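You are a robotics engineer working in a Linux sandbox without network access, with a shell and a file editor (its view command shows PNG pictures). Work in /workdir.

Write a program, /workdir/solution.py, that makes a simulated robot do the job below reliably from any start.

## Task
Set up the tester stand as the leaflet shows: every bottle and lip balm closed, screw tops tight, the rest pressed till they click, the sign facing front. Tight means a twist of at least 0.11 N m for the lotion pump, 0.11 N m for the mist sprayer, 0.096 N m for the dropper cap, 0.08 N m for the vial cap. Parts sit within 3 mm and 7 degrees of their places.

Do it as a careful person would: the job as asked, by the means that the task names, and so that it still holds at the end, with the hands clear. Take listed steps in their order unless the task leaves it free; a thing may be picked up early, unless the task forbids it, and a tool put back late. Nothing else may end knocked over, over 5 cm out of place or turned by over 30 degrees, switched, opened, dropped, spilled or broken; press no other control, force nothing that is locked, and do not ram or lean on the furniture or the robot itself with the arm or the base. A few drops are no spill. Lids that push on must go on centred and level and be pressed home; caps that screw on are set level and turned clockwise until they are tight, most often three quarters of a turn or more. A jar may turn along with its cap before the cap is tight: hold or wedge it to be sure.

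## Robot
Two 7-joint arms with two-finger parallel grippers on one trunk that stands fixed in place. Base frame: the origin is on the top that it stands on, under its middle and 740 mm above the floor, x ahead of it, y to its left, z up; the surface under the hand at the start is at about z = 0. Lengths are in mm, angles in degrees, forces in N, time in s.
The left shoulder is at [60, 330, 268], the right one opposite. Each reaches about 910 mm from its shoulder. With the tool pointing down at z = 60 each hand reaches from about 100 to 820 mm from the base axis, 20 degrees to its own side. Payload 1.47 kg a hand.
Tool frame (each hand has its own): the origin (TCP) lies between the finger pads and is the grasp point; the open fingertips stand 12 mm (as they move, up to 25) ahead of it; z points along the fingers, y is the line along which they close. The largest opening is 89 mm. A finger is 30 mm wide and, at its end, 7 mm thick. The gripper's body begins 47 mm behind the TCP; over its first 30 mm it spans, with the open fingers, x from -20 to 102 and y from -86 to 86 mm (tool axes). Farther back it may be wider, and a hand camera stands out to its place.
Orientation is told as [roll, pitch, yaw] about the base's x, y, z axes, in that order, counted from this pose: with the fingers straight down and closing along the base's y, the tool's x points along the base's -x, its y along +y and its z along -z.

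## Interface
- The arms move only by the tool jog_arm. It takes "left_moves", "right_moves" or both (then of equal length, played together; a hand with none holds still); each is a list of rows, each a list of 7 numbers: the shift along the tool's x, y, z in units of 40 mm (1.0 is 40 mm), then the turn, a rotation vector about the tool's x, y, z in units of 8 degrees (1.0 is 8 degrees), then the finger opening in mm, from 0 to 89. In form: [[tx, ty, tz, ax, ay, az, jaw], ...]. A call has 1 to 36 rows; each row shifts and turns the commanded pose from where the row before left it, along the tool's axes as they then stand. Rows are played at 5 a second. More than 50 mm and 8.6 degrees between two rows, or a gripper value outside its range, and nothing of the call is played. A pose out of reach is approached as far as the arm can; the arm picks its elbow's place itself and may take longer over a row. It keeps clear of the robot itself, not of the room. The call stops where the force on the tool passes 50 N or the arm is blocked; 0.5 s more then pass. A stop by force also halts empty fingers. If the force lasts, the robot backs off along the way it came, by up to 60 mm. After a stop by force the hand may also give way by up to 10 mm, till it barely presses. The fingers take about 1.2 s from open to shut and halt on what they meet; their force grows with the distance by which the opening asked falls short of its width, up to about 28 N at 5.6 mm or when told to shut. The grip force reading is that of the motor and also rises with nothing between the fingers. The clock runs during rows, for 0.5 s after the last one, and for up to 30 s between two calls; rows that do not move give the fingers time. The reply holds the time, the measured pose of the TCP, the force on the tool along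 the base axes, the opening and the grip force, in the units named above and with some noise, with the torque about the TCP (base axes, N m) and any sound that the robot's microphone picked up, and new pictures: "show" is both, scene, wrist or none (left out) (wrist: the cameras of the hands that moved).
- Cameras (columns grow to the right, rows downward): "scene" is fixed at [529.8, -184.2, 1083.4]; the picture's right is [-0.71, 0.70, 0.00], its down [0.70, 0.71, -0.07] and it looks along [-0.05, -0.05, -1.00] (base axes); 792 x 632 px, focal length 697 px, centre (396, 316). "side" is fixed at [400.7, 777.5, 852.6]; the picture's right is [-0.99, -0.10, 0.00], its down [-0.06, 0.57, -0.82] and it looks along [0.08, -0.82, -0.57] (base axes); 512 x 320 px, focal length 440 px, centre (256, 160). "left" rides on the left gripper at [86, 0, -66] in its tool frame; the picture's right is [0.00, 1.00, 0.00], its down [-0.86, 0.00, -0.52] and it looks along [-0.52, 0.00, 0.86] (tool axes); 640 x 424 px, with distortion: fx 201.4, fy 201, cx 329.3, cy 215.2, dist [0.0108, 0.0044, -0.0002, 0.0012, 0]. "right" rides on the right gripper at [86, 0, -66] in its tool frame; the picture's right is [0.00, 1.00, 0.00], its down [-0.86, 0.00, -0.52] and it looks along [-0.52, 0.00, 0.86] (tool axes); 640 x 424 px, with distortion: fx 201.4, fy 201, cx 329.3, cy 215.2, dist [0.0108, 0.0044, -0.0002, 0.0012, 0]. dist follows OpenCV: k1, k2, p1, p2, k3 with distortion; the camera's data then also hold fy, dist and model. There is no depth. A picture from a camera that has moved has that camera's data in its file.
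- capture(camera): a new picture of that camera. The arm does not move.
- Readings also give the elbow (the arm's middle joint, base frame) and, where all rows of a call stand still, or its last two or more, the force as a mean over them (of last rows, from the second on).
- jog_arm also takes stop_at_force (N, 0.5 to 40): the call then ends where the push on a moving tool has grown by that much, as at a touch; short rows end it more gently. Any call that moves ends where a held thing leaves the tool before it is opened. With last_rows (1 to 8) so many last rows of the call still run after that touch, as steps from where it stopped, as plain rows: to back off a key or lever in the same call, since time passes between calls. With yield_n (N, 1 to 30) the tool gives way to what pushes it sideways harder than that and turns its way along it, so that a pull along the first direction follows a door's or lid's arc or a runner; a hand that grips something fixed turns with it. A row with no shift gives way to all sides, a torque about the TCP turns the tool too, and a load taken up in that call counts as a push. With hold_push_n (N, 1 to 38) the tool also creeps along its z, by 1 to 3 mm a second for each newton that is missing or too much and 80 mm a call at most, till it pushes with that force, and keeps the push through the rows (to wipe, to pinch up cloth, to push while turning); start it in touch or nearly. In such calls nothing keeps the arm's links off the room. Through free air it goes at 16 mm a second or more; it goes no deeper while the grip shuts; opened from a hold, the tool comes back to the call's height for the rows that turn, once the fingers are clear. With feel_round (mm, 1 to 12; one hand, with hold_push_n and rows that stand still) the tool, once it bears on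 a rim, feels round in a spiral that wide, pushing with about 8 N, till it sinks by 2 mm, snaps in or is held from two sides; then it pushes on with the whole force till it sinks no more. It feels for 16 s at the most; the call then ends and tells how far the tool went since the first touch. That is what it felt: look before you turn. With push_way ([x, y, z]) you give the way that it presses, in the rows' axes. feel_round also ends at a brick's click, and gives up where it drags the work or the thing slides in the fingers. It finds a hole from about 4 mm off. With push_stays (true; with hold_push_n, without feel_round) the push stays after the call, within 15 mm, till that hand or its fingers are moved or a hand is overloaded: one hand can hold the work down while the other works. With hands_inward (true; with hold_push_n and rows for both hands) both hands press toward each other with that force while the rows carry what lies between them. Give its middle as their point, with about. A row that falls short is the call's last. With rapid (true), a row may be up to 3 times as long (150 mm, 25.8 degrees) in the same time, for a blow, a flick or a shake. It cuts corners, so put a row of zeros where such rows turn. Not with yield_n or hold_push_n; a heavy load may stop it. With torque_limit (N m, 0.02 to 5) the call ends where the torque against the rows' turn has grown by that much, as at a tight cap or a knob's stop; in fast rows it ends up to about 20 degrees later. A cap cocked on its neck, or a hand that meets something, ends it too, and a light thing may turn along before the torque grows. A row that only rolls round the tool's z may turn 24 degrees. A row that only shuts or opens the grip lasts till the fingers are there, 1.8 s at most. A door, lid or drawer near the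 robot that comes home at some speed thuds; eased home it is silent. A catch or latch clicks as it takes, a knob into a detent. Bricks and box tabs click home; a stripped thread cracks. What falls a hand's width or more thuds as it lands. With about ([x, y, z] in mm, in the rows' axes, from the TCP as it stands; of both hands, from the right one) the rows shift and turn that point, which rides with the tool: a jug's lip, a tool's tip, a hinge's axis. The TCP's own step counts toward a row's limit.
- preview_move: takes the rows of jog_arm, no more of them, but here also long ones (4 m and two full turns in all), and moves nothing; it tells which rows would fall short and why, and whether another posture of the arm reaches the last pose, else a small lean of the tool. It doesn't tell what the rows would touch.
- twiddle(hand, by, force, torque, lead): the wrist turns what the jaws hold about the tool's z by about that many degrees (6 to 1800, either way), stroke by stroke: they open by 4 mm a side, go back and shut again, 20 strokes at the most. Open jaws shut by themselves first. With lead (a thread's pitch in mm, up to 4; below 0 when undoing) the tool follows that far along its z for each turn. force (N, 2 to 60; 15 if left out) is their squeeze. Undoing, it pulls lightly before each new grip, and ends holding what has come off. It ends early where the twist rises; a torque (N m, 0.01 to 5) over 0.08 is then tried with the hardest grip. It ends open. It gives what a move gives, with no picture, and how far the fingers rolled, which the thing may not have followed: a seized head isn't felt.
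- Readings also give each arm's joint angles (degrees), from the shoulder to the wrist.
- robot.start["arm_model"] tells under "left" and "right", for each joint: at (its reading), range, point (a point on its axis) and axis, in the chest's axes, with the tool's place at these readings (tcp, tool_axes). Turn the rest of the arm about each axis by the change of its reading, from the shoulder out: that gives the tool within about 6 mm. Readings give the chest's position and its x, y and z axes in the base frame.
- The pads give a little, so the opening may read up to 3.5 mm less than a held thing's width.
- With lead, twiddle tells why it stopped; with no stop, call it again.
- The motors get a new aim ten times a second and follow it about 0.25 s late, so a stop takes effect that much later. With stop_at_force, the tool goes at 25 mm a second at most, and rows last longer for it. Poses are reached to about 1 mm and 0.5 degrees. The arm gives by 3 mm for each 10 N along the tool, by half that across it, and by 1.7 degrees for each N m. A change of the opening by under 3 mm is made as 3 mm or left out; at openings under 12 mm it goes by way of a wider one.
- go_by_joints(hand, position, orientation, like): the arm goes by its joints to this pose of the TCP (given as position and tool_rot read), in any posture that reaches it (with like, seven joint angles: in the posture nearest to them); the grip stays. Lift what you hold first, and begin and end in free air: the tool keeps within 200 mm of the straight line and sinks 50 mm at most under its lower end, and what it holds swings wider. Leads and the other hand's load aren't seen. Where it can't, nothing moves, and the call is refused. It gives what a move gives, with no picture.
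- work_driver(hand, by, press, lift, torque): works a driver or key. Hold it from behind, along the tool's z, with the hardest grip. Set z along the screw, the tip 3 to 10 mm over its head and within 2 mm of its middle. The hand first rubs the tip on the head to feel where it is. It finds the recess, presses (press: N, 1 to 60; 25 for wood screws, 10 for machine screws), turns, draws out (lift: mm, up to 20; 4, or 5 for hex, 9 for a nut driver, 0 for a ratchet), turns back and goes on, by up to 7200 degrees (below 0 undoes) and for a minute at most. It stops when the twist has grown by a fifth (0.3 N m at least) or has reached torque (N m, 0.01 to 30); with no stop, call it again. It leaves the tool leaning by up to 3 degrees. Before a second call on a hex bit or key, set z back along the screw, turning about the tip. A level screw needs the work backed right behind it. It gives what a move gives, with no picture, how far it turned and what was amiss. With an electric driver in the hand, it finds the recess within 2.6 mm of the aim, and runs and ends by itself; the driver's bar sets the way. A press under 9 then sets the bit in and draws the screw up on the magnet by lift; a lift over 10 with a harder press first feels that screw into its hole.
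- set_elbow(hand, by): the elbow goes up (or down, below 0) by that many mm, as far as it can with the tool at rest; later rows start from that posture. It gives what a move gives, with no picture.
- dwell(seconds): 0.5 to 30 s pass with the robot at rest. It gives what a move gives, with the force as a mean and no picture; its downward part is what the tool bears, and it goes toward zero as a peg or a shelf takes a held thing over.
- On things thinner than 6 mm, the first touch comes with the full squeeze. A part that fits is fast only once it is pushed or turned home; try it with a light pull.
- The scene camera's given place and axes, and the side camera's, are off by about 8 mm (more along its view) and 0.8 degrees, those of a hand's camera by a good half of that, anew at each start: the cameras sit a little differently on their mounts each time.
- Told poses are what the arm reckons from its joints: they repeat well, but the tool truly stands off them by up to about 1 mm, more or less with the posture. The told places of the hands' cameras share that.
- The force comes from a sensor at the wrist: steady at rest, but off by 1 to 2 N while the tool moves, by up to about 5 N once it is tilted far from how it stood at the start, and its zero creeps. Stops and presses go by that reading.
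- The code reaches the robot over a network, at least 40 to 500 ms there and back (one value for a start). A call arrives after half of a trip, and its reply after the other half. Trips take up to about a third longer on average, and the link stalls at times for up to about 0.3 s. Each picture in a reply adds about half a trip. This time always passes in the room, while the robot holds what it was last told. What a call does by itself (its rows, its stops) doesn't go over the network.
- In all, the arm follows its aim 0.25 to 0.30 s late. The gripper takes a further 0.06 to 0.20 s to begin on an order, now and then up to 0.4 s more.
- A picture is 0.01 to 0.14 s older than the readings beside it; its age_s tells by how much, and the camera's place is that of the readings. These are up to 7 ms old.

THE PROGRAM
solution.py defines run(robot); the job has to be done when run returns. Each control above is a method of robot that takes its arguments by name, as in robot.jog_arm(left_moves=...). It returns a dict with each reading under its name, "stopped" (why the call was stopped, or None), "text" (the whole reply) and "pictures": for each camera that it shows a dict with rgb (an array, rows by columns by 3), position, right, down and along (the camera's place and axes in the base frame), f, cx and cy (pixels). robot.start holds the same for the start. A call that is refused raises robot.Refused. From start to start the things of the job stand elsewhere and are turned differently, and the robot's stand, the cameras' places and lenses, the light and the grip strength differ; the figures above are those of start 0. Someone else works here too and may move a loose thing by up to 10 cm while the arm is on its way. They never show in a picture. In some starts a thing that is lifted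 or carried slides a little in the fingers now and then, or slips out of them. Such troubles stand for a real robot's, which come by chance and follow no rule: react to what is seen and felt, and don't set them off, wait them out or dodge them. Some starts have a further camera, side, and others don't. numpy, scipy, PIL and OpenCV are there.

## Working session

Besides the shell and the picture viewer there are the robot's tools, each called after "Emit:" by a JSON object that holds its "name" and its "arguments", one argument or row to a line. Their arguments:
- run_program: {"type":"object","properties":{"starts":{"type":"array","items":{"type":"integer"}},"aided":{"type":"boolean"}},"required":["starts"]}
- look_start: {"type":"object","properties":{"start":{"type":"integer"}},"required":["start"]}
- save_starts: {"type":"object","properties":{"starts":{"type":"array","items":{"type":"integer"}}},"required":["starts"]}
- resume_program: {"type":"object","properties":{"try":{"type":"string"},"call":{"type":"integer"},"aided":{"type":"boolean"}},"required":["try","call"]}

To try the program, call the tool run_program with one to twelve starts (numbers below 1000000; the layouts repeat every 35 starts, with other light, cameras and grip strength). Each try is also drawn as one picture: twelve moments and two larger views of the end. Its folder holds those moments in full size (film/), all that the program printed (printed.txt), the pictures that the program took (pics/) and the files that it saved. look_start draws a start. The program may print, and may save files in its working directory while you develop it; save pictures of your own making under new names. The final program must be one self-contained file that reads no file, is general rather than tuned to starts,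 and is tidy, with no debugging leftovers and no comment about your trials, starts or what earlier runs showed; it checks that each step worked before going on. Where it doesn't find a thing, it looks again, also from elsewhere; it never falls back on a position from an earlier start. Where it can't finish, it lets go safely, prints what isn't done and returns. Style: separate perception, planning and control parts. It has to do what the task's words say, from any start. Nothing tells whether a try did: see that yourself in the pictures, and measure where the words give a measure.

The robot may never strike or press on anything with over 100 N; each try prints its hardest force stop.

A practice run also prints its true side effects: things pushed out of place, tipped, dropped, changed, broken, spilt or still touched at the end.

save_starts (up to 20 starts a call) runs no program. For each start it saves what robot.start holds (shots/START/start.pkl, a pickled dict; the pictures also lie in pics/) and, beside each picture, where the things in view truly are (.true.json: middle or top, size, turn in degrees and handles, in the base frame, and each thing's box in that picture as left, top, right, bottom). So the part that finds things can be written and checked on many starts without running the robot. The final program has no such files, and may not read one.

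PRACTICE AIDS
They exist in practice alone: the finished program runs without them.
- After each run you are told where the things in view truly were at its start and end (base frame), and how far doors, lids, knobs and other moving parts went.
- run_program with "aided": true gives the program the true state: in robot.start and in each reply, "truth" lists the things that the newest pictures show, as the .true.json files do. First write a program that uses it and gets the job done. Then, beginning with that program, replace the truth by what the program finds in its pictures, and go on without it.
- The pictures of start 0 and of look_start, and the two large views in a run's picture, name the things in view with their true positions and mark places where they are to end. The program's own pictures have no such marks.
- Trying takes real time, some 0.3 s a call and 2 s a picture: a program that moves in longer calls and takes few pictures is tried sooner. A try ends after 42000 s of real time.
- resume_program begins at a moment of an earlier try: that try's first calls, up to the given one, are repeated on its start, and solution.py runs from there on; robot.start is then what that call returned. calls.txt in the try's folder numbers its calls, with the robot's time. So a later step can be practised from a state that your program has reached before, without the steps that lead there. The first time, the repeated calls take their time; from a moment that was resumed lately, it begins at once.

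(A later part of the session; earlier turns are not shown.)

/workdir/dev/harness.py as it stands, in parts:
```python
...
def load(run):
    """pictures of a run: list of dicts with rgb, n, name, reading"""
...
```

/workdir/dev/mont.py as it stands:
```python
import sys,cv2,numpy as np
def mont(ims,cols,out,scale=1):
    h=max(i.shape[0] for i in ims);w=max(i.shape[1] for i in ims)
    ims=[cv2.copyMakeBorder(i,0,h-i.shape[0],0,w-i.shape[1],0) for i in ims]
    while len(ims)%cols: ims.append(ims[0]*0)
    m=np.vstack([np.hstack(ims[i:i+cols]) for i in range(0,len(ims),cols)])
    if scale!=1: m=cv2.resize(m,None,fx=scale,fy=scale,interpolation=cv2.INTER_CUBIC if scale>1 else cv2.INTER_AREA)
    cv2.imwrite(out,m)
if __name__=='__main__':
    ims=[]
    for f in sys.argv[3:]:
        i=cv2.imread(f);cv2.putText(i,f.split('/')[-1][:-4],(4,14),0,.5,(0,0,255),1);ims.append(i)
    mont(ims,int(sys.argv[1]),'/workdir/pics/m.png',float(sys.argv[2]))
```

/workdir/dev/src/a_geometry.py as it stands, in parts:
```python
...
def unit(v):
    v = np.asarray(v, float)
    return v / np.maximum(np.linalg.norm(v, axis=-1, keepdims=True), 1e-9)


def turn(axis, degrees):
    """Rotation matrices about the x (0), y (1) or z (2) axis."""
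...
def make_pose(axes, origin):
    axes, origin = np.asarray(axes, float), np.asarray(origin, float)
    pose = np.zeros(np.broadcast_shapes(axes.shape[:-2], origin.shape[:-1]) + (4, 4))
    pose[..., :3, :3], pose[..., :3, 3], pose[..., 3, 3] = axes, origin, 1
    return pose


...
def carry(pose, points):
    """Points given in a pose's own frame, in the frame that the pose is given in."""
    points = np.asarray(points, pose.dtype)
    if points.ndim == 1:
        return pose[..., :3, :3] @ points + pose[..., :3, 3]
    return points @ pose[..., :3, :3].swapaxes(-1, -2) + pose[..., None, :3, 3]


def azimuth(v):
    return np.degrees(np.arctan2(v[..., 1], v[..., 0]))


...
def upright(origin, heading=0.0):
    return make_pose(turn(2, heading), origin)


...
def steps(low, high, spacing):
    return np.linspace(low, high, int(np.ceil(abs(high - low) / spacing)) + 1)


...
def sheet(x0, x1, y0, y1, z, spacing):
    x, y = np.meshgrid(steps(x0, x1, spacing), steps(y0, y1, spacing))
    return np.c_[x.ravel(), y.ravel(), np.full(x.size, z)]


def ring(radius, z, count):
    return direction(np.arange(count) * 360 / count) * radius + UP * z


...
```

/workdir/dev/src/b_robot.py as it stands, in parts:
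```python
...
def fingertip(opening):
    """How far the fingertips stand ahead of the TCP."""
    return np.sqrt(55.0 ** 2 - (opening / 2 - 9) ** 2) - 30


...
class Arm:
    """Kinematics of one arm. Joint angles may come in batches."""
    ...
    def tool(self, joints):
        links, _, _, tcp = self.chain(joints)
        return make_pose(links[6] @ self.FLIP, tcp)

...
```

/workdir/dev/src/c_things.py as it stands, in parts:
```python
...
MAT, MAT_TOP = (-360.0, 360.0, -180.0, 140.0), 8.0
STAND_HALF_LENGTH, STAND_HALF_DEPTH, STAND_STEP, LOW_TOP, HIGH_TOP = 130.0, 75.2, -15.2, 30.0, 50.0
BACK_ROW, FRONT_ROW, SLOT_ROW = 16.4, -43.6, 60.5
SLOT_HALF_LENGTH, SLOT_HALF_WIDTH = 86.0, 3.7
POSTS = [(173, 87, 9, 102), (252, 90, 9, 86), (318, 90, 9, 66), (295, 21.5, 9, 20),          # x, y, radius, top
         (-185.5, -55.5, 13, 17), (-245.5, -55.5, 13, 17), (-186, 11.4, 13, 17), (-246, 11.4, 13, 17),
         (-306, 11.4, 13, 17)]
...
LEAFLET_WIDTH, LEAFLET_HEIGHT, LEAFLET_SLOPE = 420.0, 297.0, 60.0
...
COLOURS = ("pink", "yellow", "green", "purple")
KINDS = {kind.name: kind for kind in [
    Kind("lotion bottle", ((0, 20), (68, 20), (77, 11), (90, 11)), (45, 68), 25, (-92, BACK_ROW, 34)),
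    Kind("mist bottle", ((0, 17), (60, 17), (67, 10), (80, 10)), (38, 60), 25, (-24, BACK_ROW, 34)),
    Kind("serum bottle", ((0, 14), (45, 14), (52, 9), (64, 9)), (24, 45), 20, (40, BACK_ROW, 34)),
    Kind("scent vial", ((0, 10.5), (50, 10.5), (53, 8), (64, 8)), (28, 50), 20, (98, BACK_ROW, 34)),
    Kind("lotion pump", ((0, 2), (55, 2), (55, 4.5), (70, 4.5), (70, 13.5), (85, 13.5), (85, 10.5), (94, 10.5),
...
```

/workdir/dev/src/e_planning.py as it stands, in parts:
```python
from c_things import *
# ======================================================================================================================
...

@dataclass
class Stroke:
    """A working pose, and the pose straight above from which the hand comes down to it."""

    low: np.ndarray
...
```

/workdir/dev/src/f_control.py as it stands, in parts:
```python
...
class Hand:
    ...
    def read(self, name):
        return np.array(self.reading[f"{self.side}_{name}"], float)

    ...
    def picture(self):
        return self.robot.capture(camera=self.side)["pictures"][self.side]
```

View /workdir/pics/m.png

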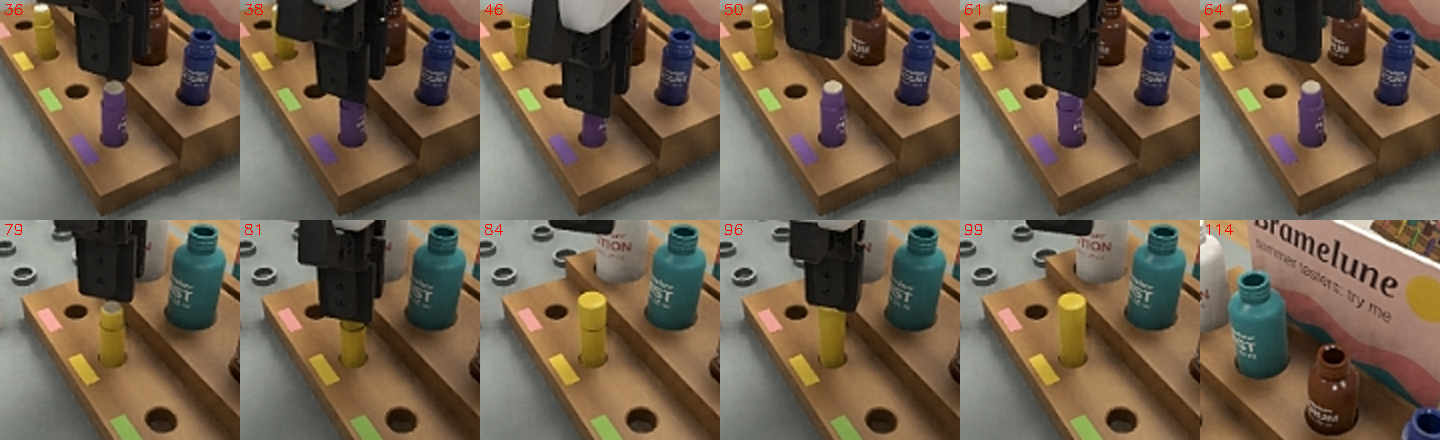

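```bash
cd /workdir
cat > dev/src/d_vision.py <<'E'
from c_things import *
# ======================================================================================================================
# PERCEPTION: pictures, what hides what, and edges
# ======================================================================================================================

LENS_SPREAD = np.array([4, 4, 6, 0.7, 0.7, 0.7, 0.7, 2, 2, 0.5])     # shift, turn, focal length %, centre, distortion %


@dataclass
class Screens:
    """Things that block the view: boxes as (pose, low corner, high corner) and rods as (end, end, radius)."""

    boxes: list = field(default_factory=list)
    rods: list = field(default_factory=list)

    def __add__(self, other):
        return Screens(self.boxes + other.boxes, self.rods + other.rods)

    def hide(self, eye, points):
        """Which of the points cannot be seen from the eye."""
        sight = (points - eye).astype(np.float32)
        hidden = np.zeros(len(points), bool)
        for pose, low, high in self.boxes:
            start, pace = (eye - pose[:3, 3]) @ pose[:3, :3], 1 / (pose[:3, :3].T.astype(np.float32) @ sight.T + 1e-9)
            a, b = (np.float32(corner - start)[:, None] * pace for corner in (low, high))
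            hidden |= np.maximum(np.minimum(a, b).max(0), 0) < np.minimum(np.maximum(a, b).min(0), 1)
        square = np.sum(sight ** 2, 1)
        for a, b, radius in self.rods:
            axis, length = unit(b - a).astype(np.float32), np.linalg.norm(b - a)
            start = (eye - a).astype(np.float32)
            rise, level = sight @ axis + 1e-9, start @ axis
            across = start - level * axis
            flat = square - rise ** 2 + 1e-6
            nearest = -(sight @ across) / flat
            half = np.sqrt(np.maximum(nearest ** 2 - (across @ across - radius ** 2) / flat, 0))
            ends = -level / rise, (length - level) / rise
            hidden |= (np.maximum(np.maximum(nearest - half, np.minimum(*ends)), 0)
                       < np.minimum(np.minimum(nearest + half, np.maximum(*ends)), 1))
        return hidden


def hand_screens(tool, opening):
    tip, inner = fingertip(opening), opening / 2
    boxes = [(tool, (-26, -56, -140), (26, 56, -43))]
    for side in (tool, tool @ upright(np.zeros(3), 180.0)):
        boxes += [(side, (-17.5, inner - 0.7, tip - 60), (17.5, inner + 8.5, tip + 1.5)),
                  (side, (-10, inner, tip - 45), (10, inner + 15, tip - 6)),
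                  (side, (-16, inner, -90), (16, inner + 24, tip - 38)),
                  (side, (-16, inner, -90), (16, 57 + 0.42 * opening, tip - 50))]
    return Screens(boxes)


def arm_screens(arm, joints, with_hand):
    balls = arm.balls(joints)
    stations = [arm.shoulder * [1, 1, 0], arm.shoulder, balls[1], balls[2], balls[6], balls[7], balls[8], balls[9]]
    rods = [(a - 20 * unit(b - a), b + 20 * unit(b - a), 68) for a, b in zip(stations, stations[1:])]
    return Screens(rods=rods + [(balls[8], balls[10], 50)] if with_hand else rods[:4])


def bench_screens(world):
    """The stand, a little smaller than it is so that its own edges count as seen, and what stands fixed around it."""
    x, y = STAND_HALF_LENGTH - 0.5, STAND_HALF_DEPTH - 0.5
    boxes = [(world.stand, (-x, -y, 0), (x, y, LOW_TOP - 0.5)),
             (world.stand, (-x, STAND_STEP + 0.5, 0), (x, y, HIGH_TOP - 0.5))]
    if world.leaflet is not None:
        board = world.leaflet @ make_pose(turn(0, LEAFLET_SLOPE), np.zeros(3))
        boxes.append((board, (-LEAFLET_WIDTH / 2 - 3, -3, -12), (LEAFLET_WIDTH / 2 + 3, LEAFLET_HEIGHT + 3, 8)))
    rods = [(*carry(world.stand, [(x, y, 0), (x, y, top - 0.5)]), radius) for x, y, radius, top in POSTS]
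    return Screens(boxes, rods + [(np.zeros(3), UP * 800, 75)])


class View:
    """A picture with its camera. The lens holds corrections to the camera's data and is shared by its pictures."""

    def __init__(self, picture, lens=None, screens=None):
        self.rgb = np.asarray(picture["rgb"])
        self.lens = np.zeros(len(LENS_SPREAD)) if lens is None else lens
        self.screens = screens or Screens()
        left, _, right = np.linalg.svd(np.transpose([picture["right"], picture["down"], picture["along"]]))
        self.told = make_pose(left @ right, picture["position"])
        self.focal = np.array([picture["f"], picture.get("fy", picture["f"])])
        self.centre = np.array([picture["cx"], picture["cy"]])
        self.distortion = np.array(picture.get("dist", np.zeros(5)), float)

    @property
    def eye(self):
        return carry(self.told, self.lens[:3])

    def project(self, points):
        """Pixel places of points; far outside the picture for what lies behind or beside the camera."""
        axes = self.told[:3, :3] @ cv2.Rodrigues(np.radians(self.lens[3:6]))[0]
        local = (points - self.eye.astype(points.dtype)) @ axes.astype(points.dtype)
        depth = np.maximum(local[..., 2], 1e-3)
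        x, y = (local[..., 0] / depth).clip(-2.5, 2.5), (local[..., 1] / depth).clip(-2.5, 2.5)
        k1, k2, p1, p2, k3 = self.distortion.tolist()
        r = x * x + y * y
        gain = 1 + r * (k1 + float(self.lens[9]) / 100 + r * (k2 + r * k3))
        (fx, fy), (cx, cy) = (self.focal * (1 + self.lens[6] / 100)).tolist(), (self.centre + self.lens[7:9]).tolist()
        return np.stack([(x * gain + 2 * p1 * x * y + p2 * (r + 2 * x * x)) * fx + cx,
                         (y * gain + p1 * (r + 2 * y * y) + 2 * p2 * x * y) * fy + cy], -1)

    def frames(self, pixels):
        rows, columns = self.rgb.shape[:2]
        return (pixels > 3).all(-1) & (pixels[..., 0] < columns - 4) & (pixels[..., 1] < rows - 4)

    def sees(self, points, screens=None):
        seen = self.frames(self.project(points))
        seen[seen] = ~(self.screens + (screens or Screens())).hide(self.eye, points[seen])
        return seen

    def tones(self):
        """Logarithms of the colours, in which light and shade only add a constant."""
        return np.log(self.rgb.astype(np.float32) + 12)


def sample(image, pixels, smooth=cv2.INTER_LINEAR):
    flat = pixels.reshape(-1, 2).astype(np.float32)
    padded = np.resize(flat, (len(flat) // 1024 + 1, 1024, 2)) if len(flat) else np.zeros((1, 1024, 2), np.float32)
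    values = cv2.remap(image, padded, None, smooth, borderMode=cv2.BORDER_REPLICATE)
    return values.reshape(-1, *image.shape[2:])[:len(flat)].reshape(pixels.shape[:-1] + image.shape[2:])


def warmth(view):
    """How much each pixel looks like bare wood, from -1 (grey or cold) to 1."""
    tones = cv2.blur(view.tones(), (3, 3))
    return np.clip((tones[..., 0] - tones[..., 2] - 0.36) / 0.12, -1, 1)


def find_edges(view, points, tangents, reach):
    """Looks across an outline, up to reach pixels each way, for the picture's edges.

    Returns for each point the pixel found, the normal of the outline there and the strength of the edge.
    """
    pixels = view.project(points)
    normals = unit(view.project(points + 0.2 * tangents) - pixels)[:, ::-1] * [-1, 1]
    offsets = np.arange(-reach - 1.0, reach + 1.01, 0.5)
    lines = pixels[:, None] + normals[:, None] * offsets[:, None]
    sideways = normals[:, None, ::-1] * [-0.8, 0.8]
    image = view.rgb.astype(np.float32)
    colours = sum(sample(image, lines + k * sideways, cv2.INTER_CUBIC) for k in (-1, 0, 1)) / 3
    colours = np.sqrt(np.maximum(colours, 0) + 20)
    slope, offsets = np.linalg.norm(colours[:, 2:] - colours[:, :-2], axis=2), offsets[1:-1]
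    peaks = (slope[:, 1:-1] >= slope[:, :-2]) & (slope[:, 1:-1] > slope[:, 2:])
    score = peaks * np.sqrt(slope[:, 1:-1]) * np.exp(-0.5 * (offsets[1:-1] / reach) ** 2)
    rows, best = np.arange(len(points)), score.argmax(1) + 1
    before, peak, after = (slope[rows, best + k] for k in (-1, 0, 1))
    shift = offsets[best] + 0.25 * (before - after) / np.minimum(before - 2 * peak + after, -1e-6)
    return pixels + normals * shift[:, None], normals, peak * (score.max(1) > 0)


def circle_outline(centre, radius, count):
    spokes = ring(1.0, 0.0, count)
    return centre + radius * spokes, np.cross(UP, spokes)


def line_outline(a, b, spacing):
    a, b = np.array(a, float), np.array(b, float)
    count = max(int(np.linalg.norm(b - a) / spacing), 2)
    share = (np.arange(count)[:, None] + 0.7) / (count + 0.4)
    return a + share * (b - a), np.tile(unit(b - a), (count, 1))


def rectangle_outline(x0, x1, y0, y1, z, spacing):
    corners = [(x0, y0, z), (x1, y0, z), (x1, y1, z), (x0, y1, z)]
    return joined([line_outline(corners[i - 1], corners[i], spacing) for i in range(4)])


def joined(outlines):
    return tuple(np.concatenate(part) for part in zip(*outlines))


def settle(residuals, start, scale, priors, rounds=3):
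    """Robust least squares by Gauss-Newton steps. Returns the values found and their information matrix.

    residuals(x) are distances in pixels; those well beyond scale count little. priors(x) are plain residuals.
    """
    x = np.array(start, float)
    for _ in range(rounds):
        errors = residuals(x)
        weights = 1 / (1 + (errors / scale) ** 2) / scale

        def stacked(at):
            return np.r_[residuals(at) * weights, priors(at)]

        here = np.r_[errors * weights, priors(x)]
        jacobian = np.transpose([(stacked(x + step) - here) / 1e-3 for step in np.eye(len(x)) * 1e-3])
        information = jacobian.T @ jacobian
        x -= np.linalg.solve(information + 1e-9 * np.eye(len(x)), jacobian.T @ here)
    return x, information


# ======================================================================================================================
# PERCEPTION: the stand, the cameras' own errors and the leaflet
# ======================================================================================================================


def spot_stand(views):
    """The stand's rough pose, from the pattern of wooden stand, grey mat and wooden bench."""
    cell = 6.0
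    ground = sheet(-402, 1302, -1200, 600, MAT_TOP, cell)
    total, count = np.zeros(len(ground), np.float32), np.full(len(ground), 0.3, np.float32)
    for view in views:
        seen = view.sees(ground) & (np.linalg.norm(ground - view.eye, axis=1) < 3 * view.eye[2])
        total[seen] += sample(warmth(view), view.project(ground[seen]))
        count += seen
    ground = ground.reshape(-1, len(np.unique(ground[:, 0])), 3)
    wood = np.pad((total / count).reshape(ground.shape[:2]), 75)
    grid = sheet(-450, 450, -450, 450, 0, cell).reshape(151, 151, 3)

    def match(heading):
        x, y, _ = np.moveaxis(grid @ turn(2, heading), -1, 0)
        beyond_mat = np.maximum(np.maximum(MAT[0] - x, x - MAT[1]), np.maximum(MAT[2] - y, y - MAT[3]))
        on_stand = (np.abs(x) < STAND_HALF_LENGTH) & (np.abs(y) < STAND_HALF_DEPTH)
        pattern = np.select([on_stand, beyond_mat < 0, beyond_mat < 45], [2.0, -1.0, 1.5], 0.0).astype(np.float32)
        _, score, _, (column, row) = cv2.minMaxLoc(cv2.matchTemplate(wood, pattern, cv2.TM_CCORR))
        return score / np.abs(pattern).sum(), heading, ground[row, column] * [1, 1, 0]

    rough = max(map(match, np.arange(0.0, 360, 5)), key=lambda found: found[0])[1]
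    score, heading, origin = max(map(match, rough + np.arange(-4, 4.1, 0.5)), key=lambda found: found[0])
    return upright(origin, heading) if score > 0.25 else None


@lru_cache(maxsize=None)
def stand_outline():
    """Points and tangents on the sharp edges of stand and mat, in the stand's frame."""
    x, y = STAND_HALF_LENGTH, STAND_HALF_DEPTH
    edges = [rectangle_outline(*MAT, MAT_TOP, 14), rectangle_outline(-x, x, STAND_STEP, y, HIGH_TOP, 7),
             rectangle_outline(-x, x, -y, STAND_STEP, LOW_TOP, 7),
             rectangle_outline(-SLOT_HALF_LENGTH, SLOT_HALF_LENGTH, SLOT_ROW - SLOT_HALF_WIDTH,
                               SLOT_ROW + SLOT_HALF_WIDTH, HIGH_TOP, 7)]
    for name, radius in HOLES.items():
        across, row, _ = KINDS[name].home
        edges.append(circle_outline((across, row, HIGH_TOP if row > STAND_STEP else LOW_TOP), radius, 20))
        if row < STAND_STEP:
            edges.append(rectangle_outline(across - 14.1, across + 14.1, -71.6, -61.4, LOW_TOP, 4))
    return joined(edges)


def moved(pose, change):
    """A pose after a shift (x, y, z) and a turn about the vertical."""
    return make_pose(turn(2, change[3]) @ pose[:3, :3], pose[:3, 3] + change[:3])


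def fit_stand(views, stand, screens, lenses=(), reaches=(2.5, 1.5), spread=(3, 3, 0.3, 0.5)):
    """Fits the stand's pose, and the given lenses in place, to the edges in the pictures.

    Returns the pose and the share of the edges in view that lie where it puts them.
    """
    points, tangents = stand_outline()
    spreads = np.concatenate([spread, *[LENS_SPREAD for _ in lenses]])
    x = np.concatenate([np.zeros(4), *lenses])

    def adopt(values):
        for i, lens in enumerate(lenses):
            lens[:] = values[4:].reshape(len(lenses), -1)[i]
        return moved(stand, values[:4])

    def residuals(values):
        pose = adopt(values)
        return np.concatenate([np.sum((view.project(carry(pose, own)) - pixels) * normals, 1)
                               for view, own, pixels, normals in matches])

    for reach in reaches:
        pose, matches, looked = adopt(x), [], 0
        placed, hidden = carry(pose, points), screens + bench_screens(World(pose))
        for view in views:
            seen = view.sees(placed, hidden) & (np.linalg.norm(placed - view.eye, axis=1) < 480)
            pixels, normals, strength = find_edges(view, placed[seen], tangents[seen] @ pose[:3, :3].T, reach)
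            clear = strength > 0.3
            matches.append((view, points[seen][clear], pixels[clear], normals[clear]))
            looked += seen.sum()
        x, _ = settle(residuals, x, 0.3 * reach, lambda values: 3 * values / spreads)
    share = np.sum(np.abs(residuals(x)) < 0.7) / max(looked, 40)
    return adopt(x), share


def find_leaflet(views, stand):
    """The leaflet's pose, from where its pale sheet hides the wooden bench; None if it is not seen."""
    half, board = LEAFLET_WIDTH / 2, turn(0, LEAFLET_SLOPE).T
    sides = [line_outline((x, 0, 5), (x, 150, 5), 12)[0] for x in (-half, half)]
    rim = np.vstack([line_outline((-half, 0, 5), (half, 0, 5), 12)[0], *sides])
    inward = np.vstack([np.tile(way, (count, 1)) for way, count in
                        (((0, 1, 0), len(rim) - 2 * len(sides[0])), ((1, 0, 0), len(sides[0])), ((-1, 0, 0), len(sides[0])))])
    maps = [np.pad(warmth(view), 0) for view in views]

    def scores(poses, step):
        total = np.zeros(len(poses))
        for sign in (1, -1):
            points = carry(poses.astype(np.float32), (rim + sign * step * inward) @ board)
            for view, wood in zip(views, maps):
                seen = view.sees(points.reshape(-1, 3)).reshape(points.shape[:2])
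                total -= sign * (sample(wood, view.project(points)) * seen).sum(1)
        return total

    best = np.array([0.0, 230.0, 0.0])
    for span, spacing, step in (((200, 100, 21), (16, 8, 3), 9), ((16, 8, 3), (2, 2, 0.75), 3)):
        tries = best + np.stack(np.meshgrid(*[steps(-a, a, b) for a, b in zip(span, spacing)]), -1).reshape(-1, 3)
        score = scores(stand @ upright(tries * [1, 1, 0], tries[:, 2]), step)
        best = tries[score.argmax()]
    return stand @ upright(best * [1, 1, 0], best[2]) if score.max() > 25 else None
E
python - <<'E'
p='/workdir/dev/src/c_things.py';s=open(p).read()
s=s.replace('''

@dataclass
class World:''','''HOLES = {"lotion bottle": 21.0, "mist bottle": 18.0, "serum bottle": 15.0, "scent vial": 11.3,
         **{f"{colour} tube": 9.3 for colour in COLOURS}}                                # radius, by what stands in it


@dataclass
class World:''')
open(p,'w').write(s)
p='/workdir/dev/src/e_planning.py';s=open(p).read()
s=s.replace("from c_things import *","from d_vision import *");open(p,'w').write(s)
E
cat > dev/t1.py <<'E'
from harness import *
from d_vision import *
from mont import mont
arms={h:Arm(h) for h in('left','right')}
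def mkview(p,name,r,lens=None):
    sc=Screens()
    for h,a in arms.items():
        q=np.array(r[h+'_joint angles']);sc+=arm_screens(a,q,h!=name)
        if h==name: sc+=hand_screens(a.tool(q),r[h+'_grip_width'])
    return View(p,lens,sc)
if __name__=='__main__':
  out=[]
  for s in range(35):
    d=pickle.load(open(f'/workdir/shots/{s}/start.pkl','rb'))
    V=[mkview(p,c,d) for c,p in d['pictures'].items()]
    t=time.time();st=spot_stand(V);t1=time.time();lf=find_leaflet(V,st)
    L=np.linalg.inv(st)@lf if lf is not None else np.eye(4)
    print(s,len(V),st[:2,3],round(azimuth(st[:3,0]),1),'leaf',L[:2,3],round(azimuth(L[:3,0]),1),f'{t1-t:.1f} {time.time()-t1:.1f}',end=' | ' if s%2==0 else '\n')
    im=V[0].rgb[:,:,::-1].copy()
    if lf is not None:
        for u in V[0].project(carry(lf,rectangle_outline(-210,210,0,297,5,8)[0]@turn(0,60.).T)): cv2.circle(im,tuple(int(x) for x in u),3,(0,0,255),-1)
    c=V[0].project(carry(st,[0,230,60.])).astype(int);out.append(cv2.resize(cv2.getRectSubPix(im,(480,360),tuple(map(float,c))),(220,165),interpolation=cv2.INTER_AREA))
  mont(out,7,'/workdir/pics/m.png')
E
cd dev; python t1.py
```

```text
0 4 [ 510. -330.] 135.5 leaf [ 32. 228.] -2.2 0.2 1.3 | 1 4 [ 480. -294.] 134.5 leaf [-38. 186.] 0.0 0.2 1.1
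2 4 [ 516. -348.] 134.0 leaf [  4. 234.] 8.3 0.2 1.4 | 3 4 [ 516. -330.] 135.5 leaf [-16. 264.] 9.7 0.2 1.3
4 4 [ 504. -324.] 134.5 leaf [-34. 282.] 6.0 0.2 1.1 | 5 4 [ 516. -330.] 136.0 leaf [  8. 260.] 3.0 0.2 1.2
6 4 [ 516. -330.] 134.5 leaf [-12. 238.] 12.0 0.2 1.2 | 7 4 [ 516. -336.] 135.5 leaf [-26. 242.] -12.0 0.2 1.2
8 4 [ 516. -336.] 134.5 leaf [-22. 264.] 6.0 0.2 1.2 | 9 4 [ 510. -336.] 135.5 leaf [  8. 266.] 12.7 0.2 1.2
10 4 [ 516. -330.] 135.5 leaf [  4. 262.] 12.0 0.2 1.0 | 11 4 [ 516. -342.] 134.5 leaf [-44. 266.] -11.3 0.2 1.1
12 4 [ 522. -336.] 136.0 leaf [ 22. 178.] -1.5 0.2 1.5 | 13 4 [ 510. -324.] 134.5 leaf [ -6. 186.] -5.2 0.2 1.4
14 4 [ 474. -300.] 135.5 leaf [-74. 266.] -6.0 0.2 1.2 | 15 4 [ 516. -330.] 135.5 leaf [-34. 274.] 9.7 0.2 1.3
16 4 [ 516. -336.] 134.5 leaf [-16. 264.] -4.5 0.2 1.3 | 17 4 [ 516. -336.] 134.5 leaf [  6. 262.] -7.5 0.2 1.2
18 4 [ 522. -336.] 134.5 leaf [-62. 252.] -2.2 0.2 1.4 | 19 4 [ 510. -336.] 134.5 leaf [-30. 276.] -0.7 0.2 1.3
20 4 [ 504. -330.] 134.5 leaf [ -8. 266.] 22.5 0.2 1.1 | 21 4 [ 510. -336.] 135.5 leaf [-22. 206.] -0.8 0.2 1.2
22 4 [ 522. -330.] 135.5 leaf [ -4. 270.] -6.0 0.2 1.3 | 23 4 [ 510. -330.] 134.5 leaf [-26. 270.] -7.5 0.2 1.3
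24 4 [ 510. -336.] 134.5 leaf [ -4. 214.] 0.0 0.2 1.2 | 25 4 [ 480. -300.] 135.5 leaf [-52. 258.] -3.0 0.2 1.6
26 4 [ 516. -342.] 135.5 leaf [-36. 210.] -4.5 0.2 1.3 | 27 4 [ 516. -342.] 135.5 leaf [-68. 228.] -6.0 0.2 1.2
28 4 [ 510. -324.] 134.5 leaf [-46. 234.] -3.0 0.2 1.6 | 29 4 [ 516. -336.] 135.5 leaf [-42. 266.] 0.0 0.2 1.2
30 4 [ 510. -336.] 135.5 leaf [-68. 242.] -15.0 0.2 1.2 | 31 4 [ 480. -300.] 135.5 leaf [-62. 214.] -3.0 0.2 1.1
32 4 [ 516. -330.] 135.5 leaf [-50. 204.] -2.2 0.2 1.2 | 33 4 [ 510. -330.] 134.5 leaf [  6. 176.] 1.5 0.2 1.2
34 4 [ 516. -336.] 135.5 leaf [-50. 260.] -1.5 0.2 1.2 | 
```

View /workdir/pics/m.png

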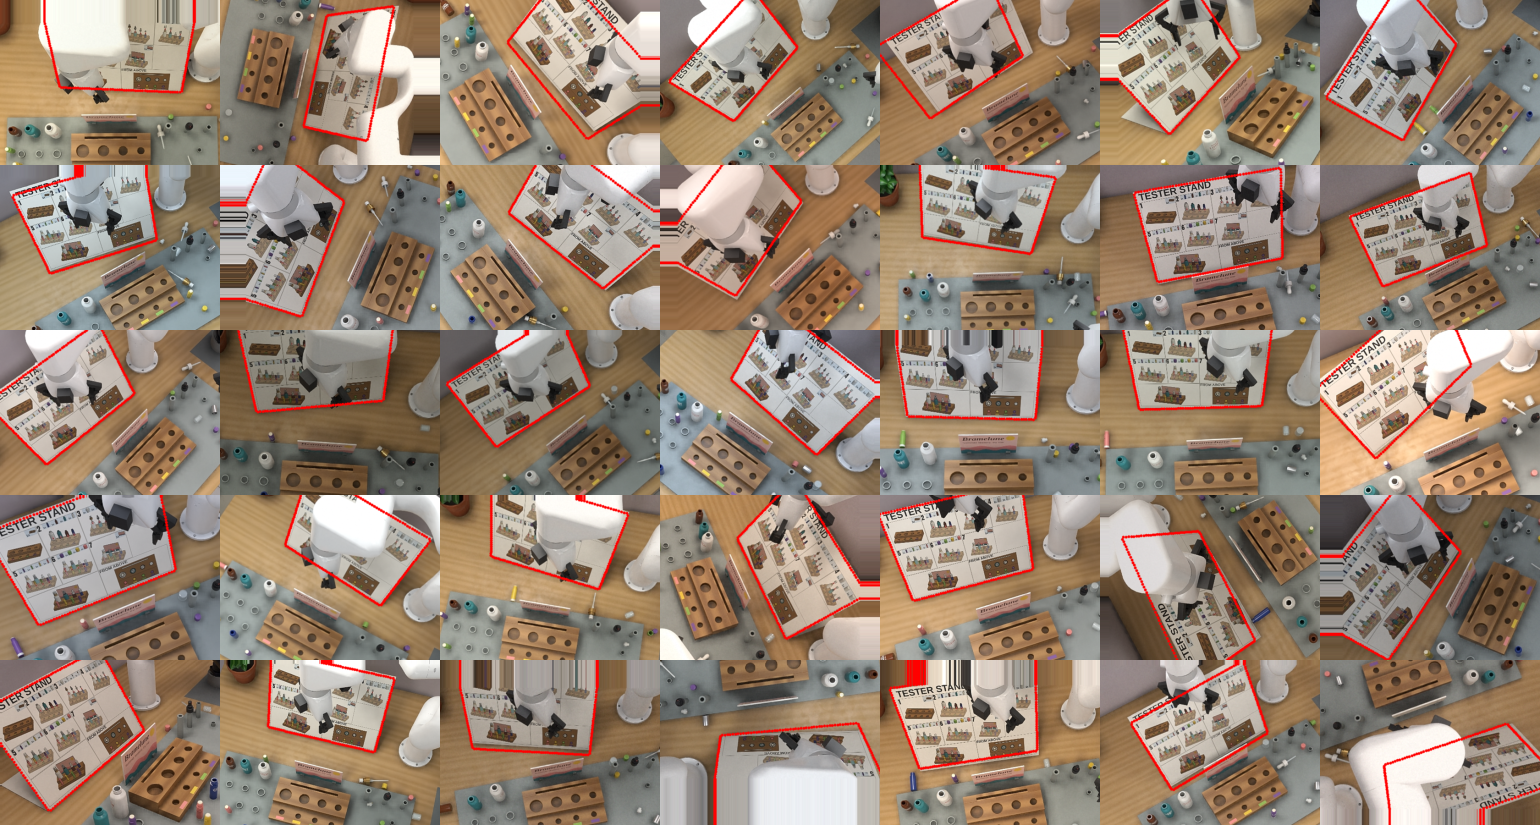

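```bash
cd /workdir; ls -la dev dev/src; wc -l dev/src/*.py
```

```text
# NOTES (keep up to date; context gets compacted)
## Task facts
Leaflet steps (keep order): 1 stand (already there) 2 bottles into upper holes (lotion,mist,serum,vial from -u to +u) 3 pump/sprayer/dropper (screw), roller (press)
4 wide cover(lotion), slim cover(mist), vial cap(screw) 5 tubes pink,yellow,green,purple 6 balm caps (same colours) 7 sign in slot. No labels in leaflet -> yaw free.
Stand frame S: origin stand centre on table, u = base yaw 135, v = back (base 225). start0 origin (515.55,-332.75); starts 1,14,25,31: (480.4,-296.9).
Stand u+-130, v -75..75, step at v=-15, z 30 / 50; upper holes v=16.4 u=-92,-24,40,98 r=21,18,15,11.3 floor z=34; lower holes v=-43.6 u=+-30,+-90 r 9.3; slot v 56.8..64.2 u+-86
Mat u+-360, v -180..140, z=8 (things on it wake and roll slowly once anything on it is touched). Sign starts at v=120 (170x4x110, z 8..118). Table: v>-228,u>-505. Wall v~565, cork board ~535 (elbow hit it at v=482!).
Posts (u,v,top): A(173,87,~102) B(252,90, holds sprayer) C(318,90,66) D(295,21.5,20); rings r~12.5 h~16 at u=-185.5,-245.5 v=-55.5; u=-186,-246,-306 v=11.4
Truth list lacks balm caps; its yaw is useless for lying things. Lying at start: pump,dropper,roller,vial cap,slim cover nearly always; wide cover, serum, vial, tubes sometimes.
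## Robot
xArm7; j7 dead zone when camera side points to own shoulder. jog = min-norm IK (predictable), go_by_joints = linear in joints. tip(w)=sqrt(3025-(w/2-9)^2)-30.
TR(yaw,tilt): tilt>0 camera side up; camera side dir = yaw+180. Camera looks straight down at tilt 31. Table-level tilt range about -40..65.
Hand cam mount error up to 9 mm along view, f 0.5%, centre 1-2 px: calibrate on the stand edges (0.2 px).
Exploration helpers: dev/xk.py, dev/xv.py (not for the final file). Write logs to a file (printed tail costs tokens). Each run reply costs ~1.3k tokens per start.
dev:
total 72
drwxr-xr-x 5 agent agent 4096 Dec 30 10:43 .
drwxr-xr-x 7 agent agent 4096 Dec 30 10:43 ..
drwxr-xr-x 2 agent agent 4096 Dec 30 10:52 __pycache__
-rw-r--r-- 1 agent agent 2041 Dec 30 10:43 dry.py
-rw-r--r-- 1 agent agent 5192 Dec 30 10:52 exp.py
-rw-r--r-- 1 agent agent 3133 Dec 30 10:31 harness.py
-rwxr-xr-x 1 agent agent  477 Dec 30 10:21 lg.sh
-rw-r--r-- 1 agent agent  698 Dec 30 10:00 mont.py
drwxr-xr-x 2 agent agent 4096 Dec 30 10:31 old
-rw-r--r-- 1 agent agent    0 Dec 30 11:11 out.txt
-rw-r--r-- 1 agent agent  862 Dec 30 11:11 pics.pkl
-rw-r--r-- 1 agent agent  534 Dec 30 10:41 show.py
drwxr-xr-x 3 agent agent 4096 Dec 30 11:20 src
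-rw-r--r-- 1 agent agent 1230 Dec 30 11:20 t1.py
-rw-r--r-- 1 agent agent  409 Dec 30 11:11 t2.py
-rw-r--r-- 1 agent agent 4036 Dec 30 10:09 xk.py
-rw-r--r-- 1 agent agent 4370 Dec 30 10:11 xv.py

dev/src:
total 76
drwxr-xr-x 3 agent agent  4096 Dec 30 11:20 .
drwxr-xr-x 5 agent agent  4096 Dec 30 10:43 ..
drwxr-xr-x 2 agent agent  4096 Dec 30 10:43 __pycache__
-rw-r--r-- 1 agent agent  5349 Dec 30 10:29 a_geometry.py
-rw-r--r-- 1 agent agent  6618 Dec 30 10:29 b_robot.py
-rw-r--r-- 1 agent agent  4921 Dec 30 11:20 c_things.py
-rw-r--r-- 1 agent agent 15393 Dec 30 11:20 d_vision.py
-rw-r--r-- 1 agent agent 16908 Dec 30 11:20 e_planning.py
-rw-r--r-- 1 agent agent  2874 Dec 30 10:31 f_control.py
  144 dev/src/a_geometry.py
  118 dev/src/b_robot.py
   86 dev/src/c_things.py
  300 dev/src/d_vision.py
  337 dev/src/e_planning.py
   71 dev/src/f_control.py
 1056 total
```

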